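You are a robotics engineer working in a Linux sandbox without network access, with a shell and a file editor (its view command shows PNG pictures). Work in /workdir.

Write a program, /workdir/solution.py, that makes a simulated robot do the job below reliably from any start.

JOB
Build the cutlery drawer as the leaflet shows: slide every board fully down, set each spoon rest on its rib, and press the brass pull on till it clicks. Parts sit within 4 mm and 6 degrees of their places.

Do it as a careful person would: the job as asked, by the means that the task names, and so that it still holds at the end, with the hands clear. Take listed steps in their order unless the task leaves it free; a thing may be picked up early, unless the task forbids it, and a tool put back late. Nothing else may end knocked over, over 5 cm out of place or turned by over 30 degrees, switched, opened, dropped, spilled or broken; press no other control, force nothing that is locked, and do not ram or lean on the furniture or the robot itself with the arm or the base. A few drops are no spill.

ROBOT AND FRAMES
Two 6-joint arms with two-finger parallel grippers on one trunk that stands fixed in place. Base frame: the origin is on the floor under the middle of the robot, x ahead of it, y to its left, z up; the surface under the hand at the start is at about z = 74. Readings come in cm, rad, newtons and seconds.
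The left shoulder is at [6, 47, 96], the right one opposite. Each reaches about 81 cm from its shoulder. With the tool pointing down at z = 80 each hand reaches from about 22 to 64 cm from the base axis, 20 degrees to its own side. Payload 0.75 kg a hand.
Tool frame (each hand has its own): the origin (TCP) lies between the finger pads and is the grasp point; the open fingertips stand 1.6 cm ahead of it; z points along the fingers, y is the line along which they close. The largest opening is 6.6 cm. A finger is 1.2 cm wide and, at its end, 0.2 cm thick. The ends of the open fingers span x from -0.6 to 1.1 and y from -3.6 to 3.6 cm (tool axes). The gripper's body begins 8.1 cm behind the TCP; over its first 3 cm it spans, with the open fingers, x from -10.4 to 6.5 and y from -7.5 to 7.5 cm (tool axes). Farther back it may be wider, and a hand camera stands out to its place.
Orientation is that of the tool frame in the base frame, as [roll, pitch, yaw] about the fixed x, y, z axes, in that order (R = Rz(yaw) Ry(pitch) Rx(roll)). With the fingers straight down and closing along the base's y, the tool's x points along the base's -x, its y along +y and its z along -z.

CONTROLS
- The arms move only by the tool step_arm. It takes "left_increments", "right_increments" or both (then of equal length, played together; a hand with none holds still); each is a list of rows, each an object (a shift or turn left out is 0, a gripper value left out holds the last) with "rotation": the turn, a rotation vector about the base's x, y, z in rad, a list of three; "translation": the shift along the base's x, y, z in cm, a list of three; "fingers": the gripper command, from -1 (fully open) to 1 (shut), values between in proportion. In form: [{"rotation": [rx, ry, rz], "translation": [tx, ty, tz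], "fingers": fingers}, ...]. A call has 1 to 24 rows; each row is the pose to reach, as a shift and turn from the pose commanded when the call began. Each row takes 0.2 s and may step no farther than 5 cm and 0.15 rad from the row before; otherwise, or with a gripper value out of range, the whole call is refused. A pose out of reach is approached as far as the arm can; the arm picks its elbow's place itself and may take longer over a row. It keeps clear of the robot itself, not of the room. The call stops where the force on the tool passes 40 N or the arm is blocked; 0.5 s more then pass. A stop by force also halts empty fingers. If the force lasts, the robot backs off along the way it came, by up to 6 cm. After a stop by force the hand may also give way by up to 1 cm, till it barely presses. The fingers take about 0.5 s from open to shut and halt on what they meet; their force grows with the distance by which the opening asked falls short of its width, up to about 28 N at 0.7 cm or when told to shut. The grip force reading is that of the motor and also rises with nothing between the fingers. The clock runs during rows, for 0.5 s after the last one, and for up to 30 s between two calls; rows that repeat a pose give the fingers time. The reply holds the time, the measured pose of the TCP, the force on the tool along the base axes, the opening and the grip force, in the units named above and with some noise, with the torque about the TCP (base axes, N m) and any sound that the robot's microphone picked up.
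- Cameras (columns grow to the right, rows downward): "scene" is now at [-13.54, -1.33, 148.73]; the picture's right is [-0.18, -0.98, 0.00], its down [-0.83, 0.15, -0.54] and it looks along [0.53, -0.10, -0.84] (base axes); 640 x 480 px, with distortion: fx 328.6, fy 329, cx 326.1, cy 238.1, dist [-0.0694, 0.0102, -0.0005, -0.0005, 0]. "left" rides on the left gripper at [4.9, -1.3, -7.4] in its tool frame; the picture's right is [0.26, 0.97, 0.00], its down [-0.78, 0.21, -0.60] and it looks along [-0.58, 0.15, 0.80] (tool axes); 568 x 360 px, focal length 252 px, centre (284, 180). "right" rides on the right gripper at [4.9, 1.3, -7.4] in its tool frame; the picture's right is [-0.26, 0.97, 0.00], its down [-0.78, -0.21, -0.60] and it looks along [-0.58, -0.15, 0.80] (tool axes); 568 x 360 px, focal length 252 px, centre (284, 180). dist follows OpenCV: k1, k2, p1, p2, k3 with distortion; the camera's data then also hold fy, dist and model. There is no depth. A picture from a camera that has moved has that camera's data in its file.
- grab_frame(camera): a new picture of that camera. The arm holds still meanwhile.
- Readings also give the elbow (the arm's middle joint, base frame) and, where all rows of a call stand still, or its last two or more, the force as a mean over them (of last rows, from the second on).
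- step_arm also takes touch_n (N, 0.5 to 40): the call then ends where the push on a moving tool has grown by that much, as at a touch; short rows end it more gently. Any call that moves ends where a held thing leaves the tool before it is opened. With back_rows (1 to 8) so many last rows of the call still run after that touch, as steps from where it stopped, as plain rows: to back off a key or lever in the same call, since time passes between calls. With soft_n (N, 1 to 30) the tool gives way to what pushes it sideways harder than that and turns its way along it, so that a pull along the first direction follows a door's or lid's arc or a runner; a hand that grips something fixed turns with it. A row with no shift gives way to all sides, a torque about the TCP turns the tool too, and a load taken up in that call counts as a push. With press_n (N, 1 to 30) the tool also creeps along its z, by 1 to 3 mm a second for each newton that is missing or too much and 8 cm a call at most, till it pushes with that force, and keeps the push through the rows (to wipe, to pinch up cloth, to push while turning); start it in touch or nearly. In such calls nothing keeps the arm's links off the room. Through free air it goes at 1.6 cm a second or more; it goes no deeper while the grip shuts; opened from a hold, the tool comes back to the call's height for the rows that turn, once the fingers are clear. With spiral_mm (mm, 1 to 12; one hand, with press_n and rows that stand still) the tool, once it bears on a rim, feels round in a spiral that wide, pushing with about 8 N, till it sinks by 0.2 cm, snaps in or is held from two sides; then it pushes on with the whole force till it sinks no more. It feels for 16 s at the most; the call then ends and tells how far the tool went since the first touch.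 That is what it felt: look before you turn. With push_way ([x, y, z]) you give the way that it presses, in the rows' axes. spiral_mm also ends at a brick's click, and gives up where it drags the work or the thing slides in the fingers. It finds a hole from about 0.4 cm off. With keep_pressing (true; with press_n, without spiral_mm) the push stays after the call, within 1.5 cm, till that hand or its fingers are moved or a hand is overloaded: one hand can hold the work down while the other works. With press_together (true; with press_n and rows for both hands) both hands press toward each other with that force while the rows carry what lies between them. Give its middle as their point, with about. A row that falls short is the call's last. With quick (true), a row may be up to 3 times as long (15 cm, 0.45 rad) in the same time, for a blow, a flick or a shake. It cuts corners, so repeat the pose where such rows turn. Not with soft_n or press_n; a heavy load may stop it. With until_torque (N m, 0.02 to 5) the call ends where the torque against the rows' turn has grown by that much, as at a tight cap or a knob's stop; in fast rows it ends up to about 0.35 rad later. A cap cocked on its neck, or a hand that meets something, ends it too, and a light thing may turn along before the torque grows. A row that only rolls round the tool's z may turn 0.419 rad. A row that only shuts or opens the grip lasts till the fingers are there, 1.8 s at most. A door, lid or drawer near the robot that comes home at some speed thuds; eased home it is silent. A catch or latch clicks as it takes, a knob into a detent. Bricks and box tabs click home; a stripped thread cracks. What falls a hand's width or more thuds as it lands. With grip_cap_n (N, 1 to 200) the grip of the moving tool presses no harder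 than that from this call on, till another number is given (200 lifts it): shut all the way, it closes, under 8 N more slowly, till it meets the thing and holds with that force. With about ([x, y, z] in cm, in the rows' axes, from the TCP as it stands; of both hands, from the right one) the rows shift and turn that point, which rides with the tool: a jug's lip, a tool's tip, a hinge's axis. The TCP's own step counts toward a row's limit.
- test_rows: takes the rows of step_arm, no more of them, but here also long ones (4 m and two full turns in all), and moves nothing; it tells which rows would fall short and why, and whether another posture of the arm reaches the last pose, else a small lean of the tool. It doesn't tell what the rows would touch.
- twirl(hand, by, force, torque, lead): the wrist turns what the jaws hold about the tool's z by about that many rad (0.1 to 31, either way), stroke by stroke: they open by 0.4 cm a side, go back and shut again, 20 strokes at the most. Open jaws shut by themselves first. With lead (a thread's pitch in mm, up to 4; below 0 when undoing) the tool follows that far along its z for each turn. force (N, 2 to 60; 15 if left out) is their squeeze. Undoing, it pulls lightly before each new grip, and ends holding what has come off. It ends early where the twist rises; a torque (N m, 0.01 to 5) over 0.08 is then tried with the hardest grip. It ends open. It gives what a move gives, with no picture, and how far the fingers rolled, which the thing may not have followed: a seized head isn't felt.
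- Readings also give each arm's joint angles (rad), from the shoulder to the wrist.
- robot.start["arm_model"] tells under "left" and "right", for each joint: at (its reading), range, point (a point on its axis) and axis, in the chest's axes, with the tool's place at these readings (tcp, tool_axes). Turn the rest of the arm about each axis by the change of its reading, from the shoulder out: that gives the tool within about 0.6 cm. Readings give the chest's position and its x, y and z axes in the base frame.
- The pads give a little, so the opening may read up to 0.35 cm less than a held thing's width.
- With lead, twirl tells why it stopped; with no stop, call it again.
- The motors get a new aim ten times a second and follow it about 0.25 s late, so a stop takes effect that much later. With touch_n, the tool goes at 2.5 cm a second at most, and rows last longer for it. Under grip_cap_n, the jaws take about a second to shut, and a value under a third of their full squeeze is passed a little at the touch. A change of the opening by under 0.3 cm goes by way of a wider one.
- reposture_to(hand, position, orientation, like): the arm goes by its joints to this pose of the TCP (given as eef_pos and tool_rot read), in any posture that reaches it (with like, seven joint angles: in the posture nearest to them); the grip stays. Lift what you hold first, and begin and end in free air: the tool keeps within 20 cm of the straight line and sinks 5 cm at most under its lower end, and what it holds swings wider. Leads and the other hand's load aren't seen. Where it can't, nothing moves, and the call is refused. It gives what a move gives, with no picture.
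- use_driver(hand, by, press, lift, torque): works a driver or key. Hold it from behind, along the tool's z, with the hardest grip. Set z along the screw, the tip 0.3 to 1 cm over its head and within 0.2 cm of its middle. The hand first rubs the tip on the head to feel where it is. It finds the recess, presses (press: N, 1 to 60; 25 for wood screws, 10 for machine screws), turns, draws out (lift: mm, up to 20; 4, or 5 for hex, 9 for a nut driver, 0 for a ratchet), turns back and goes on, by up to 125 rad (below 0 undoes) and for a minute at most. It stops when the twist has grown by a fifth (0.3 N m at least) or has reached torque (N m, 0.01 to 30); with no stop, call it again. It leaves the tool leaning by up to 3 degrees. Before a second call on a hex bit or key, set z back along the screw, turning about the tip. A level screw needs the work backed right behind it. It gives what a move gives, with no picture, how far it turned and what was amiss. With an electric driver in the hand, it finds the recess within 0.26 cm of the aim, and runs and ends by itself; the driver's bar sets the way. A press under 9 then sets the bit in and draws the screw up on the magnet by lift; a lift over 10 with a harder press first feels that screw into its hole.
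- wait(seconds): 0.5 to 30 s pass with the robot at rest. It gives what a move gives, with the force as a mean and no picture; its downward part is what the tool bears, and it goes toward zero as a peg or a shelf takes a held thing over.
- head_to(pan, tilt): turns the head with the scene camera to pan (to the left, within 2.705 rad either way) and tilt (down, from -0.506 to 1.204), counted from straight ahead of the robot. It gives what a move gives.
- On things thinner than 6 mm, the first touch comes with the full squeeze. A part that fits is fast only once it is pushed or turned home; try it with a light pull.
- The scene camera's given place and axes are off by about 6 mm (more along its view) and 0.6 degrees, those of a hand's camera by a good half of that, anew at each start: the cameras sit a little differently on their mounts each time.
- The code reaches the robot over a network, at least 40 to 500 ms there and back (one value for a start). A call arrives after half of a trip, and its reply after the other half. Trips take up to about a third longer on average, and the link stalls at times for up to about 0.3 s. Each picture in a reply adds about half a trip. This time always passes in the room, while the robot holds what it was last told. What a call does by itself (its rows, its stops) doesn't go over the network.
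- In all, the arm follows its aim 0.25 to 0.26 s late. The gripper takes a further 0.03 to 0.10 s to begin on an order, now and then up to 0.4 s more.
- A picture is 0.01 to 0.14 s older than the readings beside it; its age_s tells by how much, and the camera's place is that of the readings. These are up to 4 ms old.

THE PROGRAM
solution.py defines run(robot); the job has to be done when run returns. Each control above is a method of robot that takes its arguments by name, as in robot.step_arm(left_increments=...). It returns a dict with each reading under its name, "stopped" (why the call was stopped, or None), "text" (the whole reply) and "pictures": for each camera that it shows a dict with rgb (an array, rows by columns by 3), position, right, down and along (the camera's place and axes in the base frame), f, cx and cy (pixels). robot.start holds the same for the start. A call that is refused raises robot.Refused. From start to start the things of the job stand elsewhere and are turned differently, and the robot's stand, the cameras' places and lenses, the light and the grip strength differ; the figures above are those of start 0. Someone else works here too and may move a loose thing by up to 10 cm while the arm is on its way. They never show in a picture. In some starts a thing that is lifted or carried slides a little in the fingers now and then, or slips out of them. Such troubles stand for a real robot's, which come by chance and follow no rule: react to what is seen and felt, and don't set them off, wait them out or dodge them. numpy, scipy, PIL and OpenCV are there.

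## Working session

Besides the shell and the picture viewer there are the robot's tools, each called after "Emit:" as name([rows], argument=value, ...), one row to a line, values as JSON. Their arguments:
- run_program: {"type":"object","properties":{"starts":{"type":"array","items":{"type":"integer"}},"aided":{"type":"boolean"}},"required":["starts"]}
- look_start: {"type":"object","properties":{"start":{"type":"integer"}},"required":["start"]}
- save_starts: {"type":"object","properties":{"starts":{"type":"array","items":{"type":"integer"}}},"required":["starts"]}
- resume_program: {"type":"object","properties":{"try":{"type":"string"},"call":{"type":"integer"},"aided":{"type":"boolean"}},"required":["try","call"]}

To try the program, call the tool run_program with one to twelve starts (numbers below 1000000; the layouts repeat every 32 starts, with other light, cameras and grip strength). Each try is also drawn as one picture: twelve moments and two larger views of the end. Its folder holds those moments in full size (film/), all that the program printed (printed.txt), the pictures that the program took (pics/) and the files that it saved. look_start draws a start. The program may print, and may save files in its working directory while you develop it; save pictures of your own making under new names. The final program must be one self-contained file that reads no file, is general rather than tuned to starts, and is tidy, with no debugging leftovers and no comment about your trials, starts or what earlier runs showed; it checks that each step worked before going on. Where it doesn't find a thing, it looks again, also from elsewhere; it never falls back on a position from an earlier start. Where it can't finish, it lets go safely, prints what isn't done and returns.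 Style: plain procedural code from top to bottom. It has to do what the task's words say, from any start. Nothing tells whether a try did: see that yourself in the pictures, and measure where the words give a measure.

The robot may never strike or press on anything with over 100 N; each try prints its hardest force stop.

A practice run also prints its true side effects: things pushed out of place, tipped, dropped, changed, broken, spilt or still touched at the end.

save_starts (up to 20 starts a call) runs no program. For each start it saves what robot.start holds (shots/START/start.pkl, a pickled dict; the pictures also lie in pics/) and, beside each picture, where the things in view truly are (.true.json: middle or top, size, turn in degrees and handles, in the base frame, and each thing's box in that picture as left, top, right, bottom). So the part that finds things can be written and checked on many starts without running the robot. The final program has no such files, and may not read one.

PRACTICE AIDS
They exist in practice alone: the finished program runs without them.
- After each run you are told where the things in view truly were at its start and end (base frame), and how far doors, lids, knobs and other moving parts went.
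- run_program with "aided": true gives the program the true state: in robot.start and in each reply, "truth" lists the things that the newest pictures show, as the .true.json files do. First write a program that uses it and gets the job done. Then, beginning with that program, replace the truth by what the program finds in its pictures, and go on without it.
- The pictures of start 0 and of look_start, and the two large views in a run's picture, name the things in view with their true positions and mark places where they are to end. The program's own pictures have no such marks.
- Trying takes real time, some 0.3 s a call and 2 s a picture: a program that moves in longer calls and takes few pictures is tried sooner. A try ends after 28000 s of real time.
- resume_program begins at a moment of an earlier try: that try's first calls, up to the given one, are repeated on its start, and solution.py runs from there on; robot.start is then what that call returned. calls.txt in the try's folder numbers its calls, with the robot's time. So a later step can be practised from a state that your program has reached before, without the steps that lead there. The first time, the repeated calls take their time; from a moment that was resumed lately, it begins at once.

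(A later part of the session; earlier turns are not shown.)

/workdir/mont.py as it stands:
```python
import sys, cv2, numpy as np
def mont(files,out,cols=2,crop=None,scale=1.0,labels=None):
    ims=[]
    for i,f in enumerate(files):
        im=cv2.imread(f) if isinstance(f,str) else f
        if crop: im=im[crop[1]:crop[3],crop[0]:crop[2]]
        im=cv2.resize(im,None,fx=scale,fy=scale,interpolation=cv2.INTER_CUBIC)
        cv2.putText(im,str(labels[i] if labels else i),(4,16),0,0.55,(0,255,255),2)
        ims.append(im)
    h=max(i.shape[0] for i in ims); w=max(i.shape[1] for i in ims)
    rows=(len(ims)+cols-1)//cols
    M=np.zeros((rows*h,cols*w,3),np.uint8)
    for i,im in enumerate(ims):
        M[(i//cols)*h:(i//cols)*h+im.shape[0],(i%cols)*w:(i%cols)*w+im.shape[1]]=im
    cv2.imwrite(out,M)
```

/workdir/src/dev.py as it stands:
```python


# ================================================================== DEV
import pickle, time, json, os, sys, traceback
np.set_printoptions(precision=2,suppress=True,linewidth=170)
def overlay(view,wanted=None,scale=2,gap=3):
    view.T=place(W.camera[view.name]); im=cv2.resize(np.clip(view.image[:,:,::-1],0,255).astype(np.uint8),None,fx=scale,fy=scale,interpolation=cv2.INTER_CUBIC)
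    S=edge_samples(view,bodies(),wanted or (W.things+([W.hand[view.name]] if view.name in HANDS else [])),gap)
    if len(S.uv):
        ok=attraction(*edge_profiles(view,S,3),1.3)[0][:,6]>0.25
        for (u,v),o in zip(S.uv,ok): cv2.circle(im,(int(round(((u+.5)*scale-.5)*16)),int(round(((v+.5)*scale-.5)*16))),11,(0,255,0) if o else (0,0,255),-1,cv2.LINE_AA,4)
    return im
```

```bash
cd /workdir; ls; wc -l src/*; cat mk.sh; cat src/a_geometry.py
```

```text
__pycache__
cal.json
cal.pkl
cal.py
calf.py
core.py
ex.py
geo.py
kin.py
mk.sh
mont.py
pics
runs
shots
solution.py
src
start0
t1.py
t2.py
t3.py
t4.py
t5.py
t6.py
t7.py
t8.py
t9.py
tf.py
tf2.py
v
vis.py
  171 src/a_geometry.py
  159 src/b_shapes.py
  137 src/c_estimate.py
  244 src/d_vision.py
   12 src/dev.py
  723 total
#!/bin/sh
cd /workdir; cat src/[a-y]_*.py > core.py
if [ "$1" = final ]; then cp core.py solution.py; else cat core.py src/dev.py > solution.py; fi
"""Builds the cutlery drawer with two soft arms.

One Kalman filter holds the errors of the arms and cameras and the pose of every part; it is fed by
fitting the parts' edges in the pictures. The shell is slid to where a hand reaches it well. One hand
brings a part over its place while the other watches, and the last millimetre is found by feel.
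Lengths are in cm, angles in rad unless a name or a comment says degrees.
"""
import itertools
from types import SimpleNamespace

import cv2
import numpy as np
from scipy import ndimage, sparse
from scipy.sparse.csgraph import dijkstra

W = SimpleNamespace()          # all that is known about the robot and the things
HANDS = ('left', 'right')
OTHER = {'left': 'right', 'right': 'left'}
TABLE_Z = 74.0
UP = np.array([0.0, 0.0, 1.0])


# ------------------------------------------------------------------ rigid motions

def rot(vector):
    return cv2.Rodrigues(np.array(vector, float))[0]


def rotvec(R):
    skew = np.array([R[2, 1] - R[1, 2], R[0, 2] - R[2, 0], R[1, 0] - R[0, 1]]) / 2
    sine, cosine = np.linalg.norm(skew), (np.trace(R) - 1) / 2
    if cosine < -0.99:
        return cv2.Rodrigues(np.array(R, float))[0].ravel()
    return skew * np.arctan2(sine, cosine) / max(sine, 1e-12)


def rot_x(a):
    return np.array([[1.0, 0, 0], [0, np.cos(a), -np.sin(a)], [0, np.sin(a), np.cos(a)]])


def rot_y(a):
    return np.array([[np.cos(a), 0, np.sin(a)], [0, 1.0, 0], [-np.sin(a), 0, np.cos(a)]])


def rot_z(a):
    return np.array([[np.cos(a), -np.sin(a), 0], [np.sin(a), np.cos(a), 0], [0, 0, 1.0]])


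def pose(R=np.eye(3), p=(0, 0, 0)):
    T = np.eye(4)
    T[:3, :3], T[:3, 3] = R, p
    return T


def shift(x=0.0, y=0.0, z=0.0):
    return pose(p=(x, y, z))


def flat(x, y, yaw, z=TABLE_Z):
    return pose(rot_z(yaw), (x, y, z))


def inv(T):
    return pose(T[:3, :3].T, -T[:3, :3].T @ T[:3, 3])


def carry(T, points):
    return np.asarray(points, float) @ T[:3, :3].T + T[:3, 3]


def nudge(step):
    return pose(rot(step[3:]), step[:3])


def offset(A, B):
    """Shift and turn that lead from pose A to pose B, in the axes of A."""
    D = inv(A) @ B
    return np.r_[D[:3, 3], rotvec(D[:3, :3])]


def yaw_of(T):
    return np.arctan2(T[1, 0], T[0, 0])


def wrap(angle):
    return (angle + np.pi) % (2 * np.pi) - np.pi


def adjoint(T):
    """Turns a small shift and turn in the axes of T into a twist about the base's origin."""
    R, A = T[:3, :3], np.zeros((6, 6))
    A[:3, :3] = A[3:, 3:] = R
    A[:3, 3:] = np.cross(T[:3, 3], R.T).T
    return A


def spread(cm, degrees):
    return np.r_[np.broadcast_to(cm, 3), np.radians(np.broadcast_to(degrees, 3))]


# ------------------------------------------------------------------ the arms

MIRROR = {'left': -1, 'right': 1}
UPPER_ARM, ELBOW_KINK, FOREARM, WRIST_TO_TCP = np.hypot(30, 6), np.arctan2(6, 30), 30.0, 20.0
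JOINT_LOW = np.array([-2.9, -1.7, 0.1, -2.95, 0.25, -2.95])
JOINT_HIGH = np.array([2.9, 1.17, 2.95, 2.95, 2.12, 2.95])
STIFFNESS = np.array([40.0, 150, 130, 25, 100, 15])                 # N m / rad
DEAD_BAND = np.array([5.5, 14, 11, 2, 1, 5]) / 1000                 # what friction holds back
PARKED = np.array([-0.1, -0.3, 1.7, 0, 1.5, 0])


def shoulder(hand):
    return np.array([6.0, -47.0 * MIRROR[hand], 96.0])


def links(hand, q):
    """Tool pose, elbow, wrist, and the axis of each joint."""
    s = MIRROR[hand]
    turret = rot_z(s * q[0])
    elbow = shoulder(hand) + turret @ rot_y(q[1] + ELBOW_KINK)[:, 2] * UPPER_ARM
    forearm = turret @ rot_y(q[1] + q[2])
    wrist = elbow + forearm[:, 2] * FOREARM
    rolled = forearm @ rot_z(s * q[3])
    R = rolled @ rot_y(q[4]) @ rot_z(s * q[5])
    axes = np.array([s * UP, turret[:, 1], turret[:, 1], s * forearm[:, 2], rolled[:, 1], s * R[:, 2]])
    return pose(R, wrist + R[:, 2] * WRIST_TO_TCP), elbow, wrist, axes


def tool_at(hand, q):
    return links(hand, q)[0]


def joint_twists(hand, q, about=(0, 0, 0)):
    """Motion of the tool at the point given, for a small turn of each joint."""
    _, elbow, wrist, axes = links(hand, q)
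    pivots = np.array([shoulder(hand)] * 2 + [elbow] + [wrist] * 3) - about
    return np.vstack([np.cross(pivots, axes).T, axes.T])


def stretch(hand, T):
    return np.linalg.norm(T[:3, 3] - T[:3, 2] * WRIST_TO_TCP - shoulder(hand))


def joints_for(hand, T, reach=59.6):
    """Joint angles for a tool pose, or None."""
    s = MIRROR[hand]
    wrist = T[:3, 3] - T[:3, 2] * WRIST_TO_TCP - shoulder(hand)
    far, out = np.linalg.norm(wrist), np.hypot(wrist[0], wrist[1])
    if far > reach or out < 12:
        return None
    waist = np.arctan2(wrist[1], wrist[0])
    bend = np.pi - np.arccos((UPPER_ARM ** 2 + FOREARM ** 2 - far ** 2) / (2 * UPPER_ARM * FOREARM))
    lean = np.arctan2(out, wrist[2]) - np.arccos((UPPER_ARM ** 2 + far ** 2 - FOREARM ** 2) / (2 * UPPER_ARM * far))
    M = (rot_z(waist) @ rot_y(lean + bend)).T @ T[:3, :3]
    q = np.array([s * waist, lean - ELBOW_KINK, bend + ELBOW_KINK, s * np.arctan2(M[1, 2], M[0, 2]),
                  np.arccos(np.clip(M[2, 2], -1, 1)), s * np.arctan2(M[2, 1], -M[2, 0])])
    return q if np.all(q > JOINT_LOW) and np.all(q < JOINT_HIGH) else None


def joints_near(hand, T, q):
    """Joint angles close to q that bring the tool to T, or as near as they can."""
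    weight = np.array([1, 1, 1, 20, 20, 20.0])
    for _ in range(4):
        now = tool_at(hand, q)
        J = joint_twists(hand, q, now[:3, 3]) * weight[:, None]
        miss = np.r_[T[:3, 3] - now[:3, 3], rotvec(T[:3, :3] @ now[:3, :3].T)] * weight
        q = q + np.linalg.solve(J.T @ J + 0.5 * np.eye(6), J.T @ miss)
        q[2] = max(q[2], ELBOW_KINK + 0.12)
    return q
```

```bash
cd /workdir; cat src/b_shapes.py src/c_estimate.py
```

```text
# ------------------------------------------------------------------ shapes
# Each part has its origin under its middle, x along its length and z up.

WOOD, RIB, STEEL, GREEN, WALNUT, BRASS, PAPER, ROBOT, TABLE = range(9)
ALBEDO = np.array([1.0, 0.55, 0.6, 0.5, 0.3, 0.8, 1.4, 0.12, 0.68])


def block(lower, upper):
    """Planes round the convex block between two quadrangles."""
    lower, upper = np.array(lower, float), np.array(upper, float)
    middle = (lower + upper).mean(0) / 2
    faces = [lower, upper] + [np.array([lower[k - 1], lower[k], upper[k], upper[k - 1]]) for k in range(4)]
    planes = []
    for face in faces:
        normal = np.cross(face[2] - face[0], face[3] - face[1])
        normal *= np.sign(normal @ (face.mean(0) - middle)) / np.linalg.norm(normal)
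        planes.append(np.r_[normal, normal @ face.mean(0)])
    return planes


def rectangle(x0, x1, y0, y1, z):
    return [(x0, y0, z), (x1, y0, z), (x1, y1, z), (x0, y1, z)]


def cuboid(x0, x1, y0, y1, z0, z1):
    return block(rectangle(x0, x1, y0, y1, z0), rectangle(x0, x1, y0, y1, z1))


def both(boxes, axis):
    """The boxes and their mirror images."""
    mirrored = [(*b[:2 * axis], -b[2 * axis + 1], -b[2 * axis], *b[2 * axis + 2:]) for b in boxes]
    return list(boxes) + mirrored


def corner_edges(full, grid):
    """All outer and inner edges of the filled cells of a grid."""
    edges, full = [], np.pad(full, 1).astype(int)
    for a in range(3):
        b, c = (a + 1) % 3, (a + 2) % 3
        f = full.transpose(a, b, c)
        code = f[:, :-1, :-1] + 2 * f[:, 1:, :-1] + 4 * f[:, :-1, 1:] + 8 * f[:, 1:, 1:]
        code[~np.isin(code, (1, 2, 4, 8, 7, 11, 13, 14))] = 0
        for j, k in np.argwhere(code.any(0)):
            turns = np.flatnonzero(np.diff(code[:, j, k]))
            for first, last in zip(turns, turns[1:]):
                if code[first + 1, j, k]:
                    edge = np.zeros((2, 3))
                    edge[:, a], edge[:, b], edge[:, c] = grid[a][[first, last]], grid[b][j], grid[c][k]
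                    edges.append(edge)
    return edges


def make_shape(pieces, materials, edges, boxes, grooves=()):
    boxes = np.array([b[:6] for b in boxes], float).reshape(-1, 3, 2)
    low, high = boxes[:, :, 0].min(0), boxes[:, :, 1].max(0)
    outline = []
    for box in boxes:
        ticks = [np.linspace(a, b, int((b - a) / 1.1) + 2) for a, b in box]
        points = np.stack(np.meshgrid(*ticks), -1).reshape(-1, 3)
        outline.append(points[((points == box[:, 0]) | (points == box[:, 1])).sum(1) >= 2])
    return SimpleNamespace(pieces=np.array(pieces, np.float32), materials=np.array(materials), boxes=boxes,
                           edges=np.array(edges, float).reshape(-1, 2, 3), low=low, high=high,
                           grooves=np.array(grooves, float).reshape(-1, 3, 2), outline=np.vstack(outline),
                           middle=(low + high) / 2, radius=np.linalg.norm(high - low) / 2)


def solid(boxes, grooves=(), notches=()):
    """Shape made of boxes (x0, x1, y0, y1, z0, z1, material), with shadowy grooves and open notches cut out."""
    every = list(boxes) + list(grooves) + list(notches)
    grid = [np.unique(np.round([b[2 * a + k] for b in every for k in (0, 1)], 4)) for a in range(3)]
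    centres = [(g[1:] + g[:-1]) / 2 for g in grid]
    cells = np.full([len(c) for c in centres], -1)
    for b in every:
        inside = [(centres[a] > b[2 * a]) & (centres[a] < b[2 * a + 1]) for a in range(3)]
        cells[np.ix_(*inside)] = b[6] if len(b) > 6 else -1
    edges, pieces, materials = corner_edges(cells >= 0, grid), [], []
    while (cells >= 0).any():
        low = np.argwhere(cells >= 0)[0]
        high, material = low + 1, cells[tuple(low)]
        for a in (2, 1, 0):
            while high[a] < cells.shape[a]:
                layer = [slice(*ends) for ends in zip(low, high)]
                layer[a] = high[a]
                if (cells[tuple(layer)] != material).any():
                    break
                high[a] += 1
        cells[tuple(slice(*ends) for ends in zip(low, high))] = -1
        pieces.append(cuboid(*[grid[a][end[a]] for a in range(3) for end in (low, high)]))
        materials.append(material)
    return make_shape(pieces, materials, edges, boxes, grooves)


def spoon_rest():
    top = [(-2.3, 2.42), (-1.82, 2.6), (-1.2, 2.1), (-0.45, 1.82), (0.45, 1.82), (1.2, 2.1), (1.82, 2.6), (2.3, 2.42)]
    pieces = [cuboid(*b) for b in both([(-2.3, 2.3, 0.37, 1.2, 0, 0.65)], 1)]
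    edges = [[(x, -1.2, z), (x, 1.2, z)] for x, z in top if abs(x) > 1.5]
    for (xa, za), (xb, zb) in zip(top, top[1:]):
        roof = [(xa, -1.2, za), (xb, -1.2, zb), (xb, 1.2, zb), (xa, 1.2, za)]
        pieces.append(block(rectangle(xa, xb, -1.2, 1.2, 0.65), roof))
        edges += [roof[:2], roof[2:]]
    for s in (-1, 1):
        edges.append([(-2.3, 1.2 * s, 0), (2.3, 1.2 * s, 0)])
        for x in (-2.3, 2.3):
            face = [(x, 1.2 * s, 2.42), (x, 1.2 * s, 0), (x, 0.37 * s, 0), (x, 0.37 * s, 0.65)]
            edges += list(zip(face, face[1:]))
    return make_shape(pieces, [WALNUT] * len(pieces), edges, [(-2.3, 2.3, -1.2, 1.2, 0, 2.6)])


def gripper(hand, opening):
    """The hand as it hides things from a camera, with the finger edges that its own camera sees."""
    pieces, edges = [], []
    for s in (-1, 1):
        tip, root = [rectangle(x0, x1, s * (opening / 2 + inner), s * (opening / 2 + outer), z)
                     for x0, x1, inner, outer, z in FINGER]
        pieces.append(block(root, tip))
        pieces.append(cuboid(-2.7, 3.0, s * (opening / 2 + 0.6), s * (opening / 2 + 2.6), -8.2, -4.2))
        tip, root = np.array(tip), np.array(root)
        edges += [[tip[k], tip[k] + 0.55 * (root[k] - tip[k])] for k in (0, 2)] + [tip[:2]]
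    pieces += [cuboid(-2.6, 2.8, -7.5, 7.5, -10.9, -8.1), cuboid(-3.2, 3.2, -3.2, 3.2, -23, -10.9),
               cuboid(-11, -3, -2.4, 2.4, -15, -10.3)]
    y = 1.5 * MIRROR[hand]
    pieces.append(cuboid(4.7, 7.0, y - 1.1, y + 1.1, -9.2, -6.8))
    return make_shape(pieces, [ROBOT] * len(pieces), edges, [(-11, 7, -7.5, 7.5, -23, 1.6)])


FINGER = ((-0.45, 0.45, 0.0, 0.1, 1.6), (-2.5, 2.5, 0.6, 2.6, -5.4))       # x, x, inner face, outer face, z of tip and root
FLOOR_Z = 0.9
END_X, CROSS_X, LONG_X, RIB_X = (-15.94, 15.34), (3.93, 9.45), -0.29, -9.35
LONG_Y, RIB_Y = (-5.46, 0.0, 5.46), (-8.25, -2.74, 2.74, 8.25)
SHAPES = {
    'shell': solid([(-17.4, 16.8, -10.68, 10.68, 0, FLOOR_Z, WOOD)]
                   + both([(-17.4, 16.8, 10.68, 11.9, 0, 7, WOOD), (16.8, 17.28, 11.16, 11.44, 2.3, 5.3, STEEL),
                           (17.28, 17.4, 10.63, 11.93, 2.3, 5.3, STEEL)], 1)
                   + [(RIB_X - 0.3, RIB_X + 0.3, y - 1.6, y + 1.6, FLOOR_Z, 1.5, RIB) for y in RIB_Y],
                   both([(x - w, x + w, 10.68, 11.19, FLOOR_Z, 7)
                         for x, w in zip(END_X + CROSS_X, (0.49, 0.49, 0.34, 0.34))], 1)),
    'end board': solid([(-11, 11, -0.455, 0.455, 0, 6.1, WOOD)],
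                       [(x - 0.34, x + 0.34, -0.455, -0.05, 0, 6.1) for x in LONG_Y]),
    'long divider': solid([(-15.45, 15.45, -0.31, 0.31, 0, 4.8, WOOD)],
                          [(x - LONG_X - 0.335, x - LONG_X + 0.335, -0.31, 0.31, 2.42, 4.8) for x in CROSS_X]),
    'cross divider': solid([(-11, 11, -0.31, 0.31, 0, 4.8, WOOD)],
                           [(x - 0.335, x + 0.335, -0.31, 0.31, 0, 2.42) for x in LONG_Y]),
    'spoon rest': spoon_rest(),
    'front': solid([(-13.4, 13.4, -0.75, 0.75, 0, 8.4, GREEN)]
                   + both([(9.8, 13.0, 0.75, 0.82, 2.2, 5.17, STEEL), (10.28, 12.22, 0.75, 1.35, 1.9, 5.17, STEEL)], 0),
                   both([(10.97, 11.53, 0.82, 1.35, 1.9, 5.0)], 0), [(-2.57, 2.57, -0.75, 0.75, 8.1, 8.4)]),
    'pull': solid([(-2.5, 2.5, -3.0, 1.0, 1.38, 1.6, BRASS), (-2.5, 2.5, -3.0, -2.78, 0.85, 1.38, BRASS)]
                  + both([(-2.5, 2.5, 0.77, 1.0, 0, 1.38, BRASS)], 1)),
    'left rack': solid([(-7.7, 7.7, -9.55, 10.45, 0, 0.6, WALNUT)] + both([(6.3, 7.7, -9.55, 10.45, 0.6, 2, WALNUT)], 0)),
    'right rack': solid([(-6.7, 6.7, -6.75, 6.05, 0, 0.6, WALNUT)] + both([(5.3, 6.7, -6.75, 6.05, 0.6, 2, WALNUT)], 0)),
    'stand': solid([(-3.2, 3.2, -2.15, 2.15, 0, 0.4, WALNUT), (-3.0, 3.0, -0.5, 0.85, 0.4, 2.3, WALNUT)]),
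    'leaflet': solid([(-21, 21, -0.2, 0.2, 0, 29.7, PAPER)]),
}
RACK_SLOTS = {'left rack': [('end board', 8.0), ('end board', 4.0), ('long divider', 0.0), ('long divider', -3.8),
                            ('long divider', -7.6)],
              'right rack': [('cross divider', 4.2), ('cross divider', 0.4)]}
LEAFLET_LEAN = pose(rot_x(np.radians(-26.5)))


# ------------------------------------------------------------------ the estimate
# A frame has a pose T in its parent (None: the base) and six entries in the filter for that pose's error.

def add_frame(parent, T, sigma, kind=None):
    size = len(W.cov)
    W.cov = np.pad(W.cov, (0, 6))
    W.cov[size:, size:] = np.diag(np.square(sigma))
    frame = SimpleNamespace(parent=parent, T=T, at=slice(size, size + 6), arm=None, kind=kind, shape=SHAPES.get(kind))
    W.frames.append(frame)
    return frame


def place(frame):
    if frame is None:
        return np.eye(4)
    if frame.arm:
        return tool_at(frame.arm, true_joints(frame.arm))
    return place(frame.parent) @ frame.T


def place_in(frame, reference):
    return inv(place(reference)) @ place(frame)


def true_joints(hand):
    return W.q[hand] + W.arm[hand].T


def twist(frame):
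    """How the frame moves with each entry of the filter."""
    if frame is None:
        return np.zeros((6, len(W.cov)))
    motion = twist(frame.parent)
    motion[:, frame.at] += joint_twists(frame.arm, true_joints(frame.arm)) if frame.arm else adjoint(place(frame))
    return motion


def twist_in(frame, reference):
    return np.linalg.solve(adjoint(place(frame)), twist(frame) - twist(reference))


def doubt(frame, reference):
    """Standard deviations of the frame's pose as seen from the reference, in its own axes."""
    J = twist_in(frame, reference)
    return np.sqrt(np.diag(J @ W.cov @ J.T))


def correct(step):
    for frame in W.frames:
        frame.T = frame.T + step[frame.at] if frame.arm else frame.T @ nudge(step[frame.at])


def snapshot():
    return W.cov.copy(), [(frame, frame.parent, frame.T) for frame in W.frames]


def restore(state):
    W.cov, W.frames = state[0].copy(), [frame for frame, _, _ in state[1]]
    for frame, parent, T in state[1]:
        frame.parent, frame.T = parent, T


def loosen(frame, sigma, upright=False):
    """Allows that the frame has moved, by sigma in its own axes or (upright) in those of the base."""
    turn = np.kron(np.eye(2), place(frame)[:3, :3].T if upright else np.eye(3))
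    W.cov[frame.at, frame.at] += turn @ np.diag(np.square(sigma)) @ turn.T


def put(frame, parent, T, sigma, upright=False):
    """Forgets what was known of the frame's pose."""
    frame.parent, frame.T = parent, T
    W.cov[frame.at], W.cov[:, frame.at] = 0, 0
    loosen(frame, np.asarray(sigma) + 1e-5, upright)


def attach(frame, parent):
    change = np.eye(len(W.cov))
    change[frame.at] = twist_in(frame, parent)
    W.cov = change @ W.cov @ change.T
    frame.T, frame.parent = place_in(frame, parent), parent
    loosen(frame, np.full(6, 1e-4))


def constrain(frame, reference, T, sigma):
    """Takes in that the frame lies at T in the reference, within sigma."""
    J = twist_in(frame, reference)
    gain = np.linalg.solve(J @ W.cov @ J.T + np.diag(np.square(sigma)), J @ W.cov).T
    W.cov = W.cov - gain @ J @ W.cov
    correct(gain @ offset(place_in(frame, reference), T))


def read(reply):
    """Takes in the readings of a reply. What the joints' offsets don't explain of a hand's pose fades as it moves."""
    W.reply = reply
    for hand in HANDS:
        roll, pitch, yaw = reply[hand + '_tool_rot']
        T = pose(rot_z(yaw) @ rot_y(pitch) @ rot_x(roll), reply[hand + '_eef_pos'])
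        q = joints_near(hand, T, np.delete(reply[hand + '_joint angles'], 2))
        moved = np.linalg.norm(q - W.q.get(hand, q))
        kept, slack = np.exp(-moved / 0.5 - min(moved, 0.02)), W.hand[hand]
        slack.T = nudge(offset(np.eye(4), slack.T) * kept)
        W.cov[slack.at] *= kept
        W.cov[:, slack.at] *= kept
        loosen(slack, SLACK * np.sqrt(1.003 - kept ** 2))
        W.q[hand], W.opening[hand] = q, max(reply[hand + '_gripper_width'], 0.0)


def camera_pose(picture):
    left, _, right = np.linalg.svd(np.array([picture['right'], picture['down'], picture['along']], float).T)
    return pose(left @ right, picture['position'])


def begin(robot):
    start = robot.start
    vars(W).clear()
    vars(W).update(robot=robot, cov=np.zeros((0, 0)), frames=[], things=[], q={}, opening={}, arm={}, hand={},
                   camera={}, lens={}, held={}, aim={}, sag={}, random=np.random.default_rng(0))
    for hand in HANDS:
        W.arm[hand] = add_frame(None, np.zeros(6), np.array([10, 15, 20, 22, 33, 30]) / 1000)
        W.arm[hand].arm = hand
        W.hand[hand] = add_frame(W.arm[hand], np.eye(4), SLACK)
        W.held[hand], W.sag[hand] = None, np.zeros(6)
    read(start)
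    for hand in HANDS:
        W.aim[hand] = tool_at(hand, W.q[hand])
        mount = inv(W.aim[hand]) @ camera_pose(start['pictures'][hand])
        W.camera[hand] = add_frame(W.hand[hand], mount, spread(0.25, 0.3))
    W.camera['scene'] = add_frame(None, camera_pose(start['pictures']['scene']), spread((0.5, 0.5, 0.9), 0.5))
    for name, picture in start['pictures'].items():
        K = np.array([[picture['f'], 0, picture['cx'] - 0.5], [0, picture.get('fy', picture['f']), picture['cy'] - 0.5],
                      [0, 0, 1.0]])
        W.lens[name] = SimpleNamespace(K=K, size=picture['rgb'].shape[1::-1], dist=picture.get('dist'))


SLACK = spread(0.12, 0.25)
```

```bash
cd /workdir; cat src/d_vision.py src/dev.py; cat tf.py tf2.py
```

```text
# ------------------------------------------------------------------ seeing

PLATE = solid([(-40, 18.0, -65, 65, 0, 83.5, ROBOT)])          # what the arms stand on
LIMB = solid([(-3.4, 3.4, -3.4, 3.4, -3, 33, ROBOT)])


def along(start, end):
    z = (end - start) / np.linalg.norm(end - start)
    x = np.cross(z, UP + 1e-3)
    x /= np.linalg.norm(x)
    return pose(np.array([x, np.cross(z, x), z]).T, start)


def arm_bodies(hand, q, opening):
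    T, elbow, wrist, _ = links(hand, q)
    key = hand, round(opening, 2)
    if key not in GRIPPERS:
        GRIPPERS[key] = gripper(*key)
    return [(W.hand[hand], GRIPPERS[key], T @ W.hand[hand].T), (None, LIMB, along(elbow, wrist)),
            (None, LIMB, along(shoulder(hand), elbow))]


GRIPPERS = {}


def bodies():
    """Frame, shape and pose of all that a camera may see."""
    every = [(thing, thing.shape, place(thing)) for thing in W.things] + [(None, PLATE, np.eye(4))]
    for hand in HANDS:
        every += arm_bodies(hand, true_joints(hand), W.opening[hand])
    return every


def hit_pieces(pieces, origin, rays):
    """Where and through which plane each ray enters each convex piece."""
    ahead = pieces[:, :, 3] - pieces[:, :, :3] @ origin.astype(np.float32)
    near = np.full((len(rays), len(pieces)), -1e9, np.float32)
    far, side = -near, np.zeros(near.shape, np.int8)
    for k in range(6):
        slope = rays @ pieces[:, k, :3].T
        slope[np.abs(slope) < 1e-9] = 1e-9
        t = ahead[:, k] / slope
        later = (slope < 0) & (t > near)
        near, side[later] = np.where(later, t, near), k
        far = np.where(slope < 0, far, np.minimum(far, t))
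    return np.where((near < far) & (near > 1.0), near, np.inf), side


def cast(scene, origin, rays):
    """For each ray the distance, material and likely brightness of what it meets, and which body that is."""
    distance = np.where(rays[:, 2] < -1e-3, (TABLE_Z - origin[2]) / np.minimum(rays[:, 2], -1e-3), 1e4) + 3
    material, light, who = np.full(len(rays), TABLE), np.full(len(rays), ALBEDO[TABLE]), np.full(len(rays), -1)
    for n, (_, shape, T) in enumerate(scene):
        o, d = (origin - T[:3, 3]) @ T[:3, :3], (rays @ T[:3, :3] + 1e-9).astype(np.float32)
        ta, tb = (shape.low - o) / d, (shape.high - o) / d
        near, far = np.minimum(ta, tb).max(1), np.maximum(ta, tb).min(1)
        i = np.flatnonzero((near < far) & (far > 0) & (near < distance))
        if not len(i):
            continue
        t, side = hit_pieces(shape.pieces, o, d[i])
        row, piece = np.arange(len(i)), t.argmin(1)
        nearer = t[row, piece] < distance[i]
        i, row, piece = i[nearer], row[nearer], piece[nearer]
        normal, stuff = shape.pieces[piece, side[row, piece], :3], shape.materials[piece]
        stuff = np.where((stuff == GREEN) & (np.abs(normal[:, 1]) < 0.5), WOOD, stuff)
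        outside = (o + d[i] * t[row, piece, None] + 0.02 * normal)[:, None]
        deep = ((outside > shape.grooves[:, :, 0]) & (outside < shape.grooves[:, :, 1])).all(2).any(1)
        distance[i], material[i], who[i] = t[row, piece], stuff, n
        light[i] = ALBEDO[stuff] * np.where(deep, 0.4, 0.7 + 0.3 * np.clip(normal @ T[2, :3], 0, 1))
    return distance, material, light, who


def make_view(name, rgb):
    lens = W.lens[name]
    if lens.dist is not None:
        maps = cv2.initUndistortRectifyMap(lens.K, np.array(lens.dist, float), None, lens.K, lens.size, cv2.CV_32FC1)
        rgb = cv2.remap(rgb, *maps, cv2.INTER_CUBIC)
    return SimpleNamespace(name=name, K=lens.K, size=lens.size, T=place(W.camera[name]),
                           image=cv2.GaussianBlur(rgb.astype(np.float32), (0, 0), 0.6))


def take_view(name):
    return make_view(name, W.robot.grab_frame(camera=name)['pictures'][name]['rgb'])


def project(view, points):
    c = (points - view.T[:3, 3]) @ view.T[:3, :3]
    return c[..., :2] / np.maximum(c[..., 2:], 0.1) * view.K[[0, 1], [0, 1]] + view.K[:2, 2], c


def pixel_rays(view, uv):
    d = np.c_[(uv - view.K[:2, 2]) / view.K[[0, 1], [0, 1]], np.ones(len(uv))] @ view.T[:3, :3].T
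    return d / np.linalg.norm(d, axis=1, keepdims=True)


def edge_samples(view, scene, wanted, gap):
    """Visible points on the edges of the wanted frames' bodies, with the contrast expected across them."""
    chosen = [n for n, body in enumerate(scene) if any(body[0] is frame for frame in wanted)]
    edges = np.concatenate([carry(scene[n][2], scene[n][1].edges) for n in chosen])
    owner = np.concatenate([[n] * len(scene[n][1].edges) for n in chosen])
    (width, height), K, eye = view.size, view.K, view.T[:3, 3]
    c = project(view, edges)[1]
    first, last = np.zeros(len(edges)), np.ones(len(edges))
    for border in ([K[0, 0], 0, K[0, 2] - 3], [-K[0, 0], 0, width - 4 - K[0, 2]],
                   [0, K[1, 1], K[1, 2] - 3], [0, -K[1, 1], height - 4 - K[1, 2]]):
        a, b = c[:, 0] @ border, c[:, 1] @ border
        t = a / np.where(np.abs(a - b) < 1e-9, 1e-9, a - b)
        first = np.where(a < 0, np.maximum(first, np.where(b < 0, 2, t)), first)
        last = np.where((b < 0) & (a >= 0), np.minimum(last, t), last)
    k = np.flatnonzero(last > first)
    ends = edges[k, :1] + np.c_[first[k], last[k]][:, :, None] * (edges[k, 1:] - edges[k, :1])
    uv, c = project(view, ends)
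    span = uv[:, 1] - uv[:, 0]
    length = np.linalg.norm(span, axis=1)
    count = np.where(length > 3, np.maximum(1, (length - 2) // gap), 0).astype(int)
    e = np.repeat(np.arange(len(k)), count)
    s = (np.arange(len(e)) - np.repeat(np.cumsum(count) - count, count) + 0.5) / count[e]
    in_space = s / c[e, 1, 2] / (s / c[e, 1, 2] + (1 - s) / c[e, 0, 2])
    points, uv = ends[e, 0] + in_space[:, None] * (ends[e, 1] - ends[e, 0]), uv[e, 0] + s[:, None] * span[e]
    far = np.linalg.norm(points - eye, axis=1)
    i = np.flatnonzero(cast(scene, eye, pixel_rays(view, uv))[0] > far - 0.03)
    e, tangent = e[i], span[e[i]] / length[e[i], None]
    normal, body = tangent[:, ::-1] * [-1, 1], owner[k[e]]
    beside = cast(scene, eye, pixel_rays(view, np.vstack([uv[i] - 1.5 * normal, uv[i] + 1.5 * normal])))
    distance, material, light, who = [x.reshape(2, -1) for x in beside]
    sign = np.where(np.isin(material, (STEEL, BRASS)).any(0), 0, np.log(light[1] / light[0]))
    keep = ((distance > far[i] - 0.6) | (who == body)).all(0) & ~((material == ROBOT) & (who != body)).any(0)
    samples = dict(points=points[i], uv=uv[i], normal=normal, tangent=tangent, body=body, edge=k[e], sign=sign,
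                   half=np.minimum(gap, length[e] / count[e] - 1) / 2, material=material.T, far=far[i])
    return SimpleNamespace(**{name: values[keep] for name, values in samples.items()})


def edge_profiles(view, S, reach):
    """Strength of the edges met at each pixel step along each sample's normal, and their place between pixels."""
    line = S.uv[:, None] + np.arange(-reach - 2, reach + 3)[:, None] * S.normal[:, None]
    colour = 0
    for k in (-0.75, -0.25, 0.25, 0.75):
        at = (line + (k * S.half[:, None] * S.tangent)[:, None]).astype(np.float32)
        colour = colour + cv2.remap(view.image, at[..., 0], at[..., 1], cv2.INTER_LINEAR, None, cv2.BORDER_REPLICATE) / 4
    slope, grey = (colour[:, 2:] - colour[:, :-2]) / 2, colour.mean(2)
    size = np.sqrt((slope ** 2).mean(2))
    before, middle, after = size[:, :-2], size[:, 1:-1], size[:, 2:]
    peak = (middle >= after) & (middle > before)
    between = np.where(peak, (after - before) / (2 * np.maximum(2 * middle - after - before, 1e-6)), 0)
    contrast = 3 * middle / ((grey[:, 4:] + grey[:, :-4]) / 2 + 15)
    agrees = np.sign(slope[:, 1:-1].mean(2)) * S.sign[:, None]
    worth = np.where(np.abs(S.sign)[:, None] < 0.15, 0.6, np.where(agrees > 0, 1, np.where(agrees > -0.3, 0.4, 0.05)))
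    return np.where(peak, worth * contrast ** 2 / (contrast ** 2 + 0.01), 0), between


def attraction(strength, between, width):
    """For each half-pixel place on each normal: the score there, and the place of the edge that draws it."""
    steps = strength.shape[1]
    best = np.argsort(-strength, 1)[:, :max(3, steps // 4)]
    heights = np.take_along_axis(strength, best, 1).astype(np.float32)
    peaks = (best + np.take_along_axis(between, best, 1)).astype(np.float32)
    x = np.arange(2 * steps - 1, dtype=np.float32) / 2
    score = np.zeros((len(best), len(x)), np.float32)
    aim = np.zeros_like(score)
    for height, peak in zip(heights.T[:, :, None], peaks.T[:, :, None]):
        value = height / (1 + ((x - peak) / width) ** 2) ** 2
        aim, score = np.where(value > score, peak, aim), np.maximum(value, score)
    return score, aim - steps // 2


def sample_twists(view, S):
    """How far each sample moves along its normal (pixels) for a twist of its body."""
    c, n = project(view, S.points)[1], S.normal * view.K[[0, 1], [0, 1]]
    g = np.c_[n / c[:, 2:], -(n * c[:, :2]).sum(1) / c[:, 2] ** 2] @ view.T[:3, :3].T
    return np.c_[g, np.cross(S.points, g)]


def sample_jacobian(view, scene, S):
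    G, J, camera = sample_twists(view, S), np.zeros((len(S.uv), len(W.cov))), twist(W.camera[view.name])
    for n in np.unique(S.body):
        J[S.body == n] = G[S.body == n] @ (twist(scene[n][0]) - camera)
    return J


def sample_weights(view, S, scores):
    """The samples of one edge share most of their error."""
    together = np.bincount(S.edge, scores)[S.edge]
    return scores / (0.12 + together * (0.03 + (0.012 * view.K[0, 0] / S.far) ** 2))


def align(J, now, profiles, widths, tries):
    """Best of several robust fits; the unknowns are in standard deviations and now is how far they have moved."""
    size, reach, rows = J.shape[1], profiles[0].shape[1] // 2, np.arange(len(J))
    outer = (J[:, :, None] * J[:, None]).reshape(len(J), -1)
    X = W.random.normal(size=(tries, size)) * W.random.uniform(0.3, 1.4, (tries, 1)) - now
    X[0] = 0
    for width in widths:
        (score, aim), trust = attraction(*profiles, width), 1 / (1 + width ** 2)
        for _ in range(3):
            moved = X.astype(np.float32) @ J.T
            at = np.clip(np.round(2 * (moved + reach)).astype(int), 0, 4 * reach)
            weight = score[rows, at] * (np.abs(moved) <= reach)
            curvature = trust * (weight @ outer).reshape(-1, size, size) + np.eye(size)
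            pull = trust * (weight * (aim[rows, at] - moved)) @ J - now - X
            X = X + np.linalg.solve(curvature, pull[..., None])[..., 0]
        order = np.argsort(((X + now) ** 2).sum(1) - weight.sum(1))[:max(1, len(X) * 2 // 3)]
        X = X[order]
    return X[0]


def fit(view, wanted):
    """Corrects the estimate till the edges of the wanted frames lie on those in the picture.

    Returns for each of them the share of its edges that was found (None if too little of it is in view)."""
    root = np.linalg.cholesky((W.cov + W.cov.T) / 2 + 1e-11 * np.eye(len(W.cov)))
    moved, reach = np.zeros(len(root)), None
    for stage in ('coarse', 'medium', 'fine', 'last'):
        view.T, scene = place(W.camera[view.name]), bodies()
        S = edge_samples(view, scene, wanted, 4.0 if stage in ('fine', 'last') or len(wanted) < 2 else 7.0)
        if len(S.uv) < 6:
            return [None] * len(wanted)
        J = sample_jacobian(view, scene, S) @ root
        if stage == 'last':
            break
        values, vectors = np.linalg.eigh(J.T @ J)
        basis = vectors[:, -int(np.clip((values > 0.05).sum(), 1, 18)):]
        if reach is None:
            reach = int(np.clip(3 * np.percentile(np.linalg.norm(J, axis=1), 90) + 2, 3, 45))
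            tries = 1 if reach < 5 else 40 if reach < 12 else 150
        else:
            reach, tries = min(reach, 8 if stage == 'medium' else 4), 1
        widths = [w for w in (12, 8, 5, 3, 2, 1.3) if w <= max(reach / 2.5, 2)]
        step = align((J @ basis).astype(np.float32), basis.T @ moved, edge_profiles(view, S, reach), widths, tries)
        step = basis @ (step + basis.T @ moved) - moved
        correct(root @ step)
        moved += step
    score, aim = (table[:, 6] for table in attraction(*edge_profiles(view, S, 3), 1.3))
    weights = sample_weights(view, S, score * score.clip(0, 0.4) / 0.4)
    narrowed = np.linalg.inv(J.T @ (J * weights[:, None]) + np.eye(len(root)))
    step = narrowed @ (J.T @ (weights * aim) - moved)
    correct(root @ step)
    W.cov, view.T, view.surprise = root @ narrowed @ root.T, place(W.camera[view.name]), np.linalg.norm(moved + step)
    shares, expected = [], np.where(np.abs(S.sign) > 0.25, 1.0, np.where(S.sign == 0, 0.4, 0.25))
    for frame in wanted:
        mine = np.isin(S.body, [n for n, body in enumerate(scene) if body[0] is frame])
        shares.append(score[mine].sum() / expected[mine].sum() if expected[mine].sum() > 4 else None)
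    return shares




# ================================================================== DEV
import pickle, time, json, os, sys, traceback
np.set_printoptions(precision=2,suppress=True,linewidth=170)
def overlay(view,wanted=None,scale=2,gap=3):
    view.T=place(W.camera[view.name]); im=cv2.resize(np.clip(view.image[:,:,::-1],0,255).astype(np.uint8),None,fx=scale,fy=scale,interpolation=cv2.INTER_CUBIC)
    S=edge_samples(view,bodies(),wanted or (W.things+([W.hand[view.name]] if view.name in HANDS else [])),gap)
    if len(S.uv):
        ok=attraction(*edge_profiles(view,S,3),1.3)[0][:,6]>0.25
        for (u,v),o in zip(S.uv,ok): cv2.circle(im,(int(round(((u+.5)*scale-.5)*16)),int(round(((v+.5)*scale-.5)*16))),11,(0,255,0) if o else (0,0,255),-1,cv2.LINE_AA,4)
    return im
from solution import *
import solution as so
from mont import mont
def start(s): return SimpleNamespace(start=pickle.load(open(f'shots/{s}/start.pkl','rb')))
if __name__=='__main__':
  ims=[]
  for s in (0,23):
    r=start(s); begin(r)
    for h in HANDS:
        v=make_view(h,r.start['pictures'][h]['rgb']); m0=W.camera[h].T.copy(); t=time.time()
        print(s,h,fit(v,[W.hand[h]]),W.camera[h].T[:3,3]-m0[:3,3],time.time()-t); ims.append(overlay(v,[W.hand[h]],1.4))
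  mont(ims,'v/a.png',2)
from tf import *
import glob
data=[]
for s in range(32):
    r=start(s); data+=[(s,h,6.6,r.start['pictures'][h]['rgb']) for h in HANDS]
for s in (2,20,22):
    for f in sorted(glob.glob(f'runs/007_start{s}/f*.pkl')):
        d=pickle.load(open(f,'rb'))
        if d['tag']=='fingers' and 1.5<d[d['cam']+'_gripper_width']<6: data.append((s,d['cam'],d[d['cam']+'_gripper_width'],d['pictures'][d['cam']]['rgb']))
p0=np.array(FINGER).ravel(); p=p0.copy(); sp=np.array([.05,.05,.03,.03,.03,.15,.15,.1,.25,.0001])
def setp(p): so.FINGER=p.reshape(2,5); GRIPPERS.clear()
for it in range(4):
    A=np.diag(1/sp**2); b=-(p-p0)/sp**2; sh=[]; M=[]
    for s in range(32):
      begin(start(s))
      for h in HANDS:
        setp(p); m0=W.camera[h].T.copy(); mine=[d for d in data if d[:2]==(s,h)]; views=[]
        for _,_,w,rgb in mine:
            W.opening[h]=w; v=make_view(h,rgb); sh+=fit(v,[W.hand[h]]); views.append((w,v))
        x=offset(m0,W.camera[h].T); M.append(W.camera[h].T[:3,3]-m0[:3,3]); sm=spread(.25,.3); AA=np.zeros((16,16)); bb=np.zeros(16); AA[10:,10:]=np.diag(1/sm**2); bb[10:]=-x/sm**2
        for w,v in views:
            W.opening[h]=w; setp(p); v.T=place(W.camera[h]); sc=bodies(); S=edge_samples(v,sc,[W.hand[h]],4.0); G=sample_twists(v,S); H=place(W.hand[h])
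            Jm=sample_jacobian(v,sc,S)[:,W.camera[h].at]; E=gripper(h,w).edges; P=carry(inv(H),S.points); e=E[S.edge]; t=np.linalg.norm(P-e[:,0],axis=1)/np.linalg.norm(e[:,1]-e[:,0],axis=1)
            Jp=[]
            for k in range(10):
                setp(p+1e-4*np.eye(10)[k]); d=(gripper(h,w).edges-E)[S.edge]/1e-4; d=d[:,0]*(1-t[:,None])+d[:,1]*t[:,None]; Jp.append((G[:,:3]*(d@H[:3,:3].T)).sum(1))
            wd=[3,2,1.3,1.3][it]; score,aim=(x[:,12] for x in attraction(*edge_profiles(v,S,6),wd)); wt=sample_weights(v,S,score); J=np.c_[np.array(Jp).T,Jm]
            AA+=J.T@(J*wt[:,None]); bb+=J.T@(wt*aim)
        K=AA[:10,10:]@np.linalg.inv(AA[10:,10:]); A+=AA[:10,:10]-K@AA[10:,:10]; b+=bb[:10]-K@bb[10:]
    p=p+np.linalg.solve(A,b); M=np.array(M); print(np.round(p,3).tolist(),np.mean([x for x in sh if x]).round(3),np.min([x for x in sh if x]).round(2),M.mean(0),M.std(0))
print(M[46:48],M[40:42])
```

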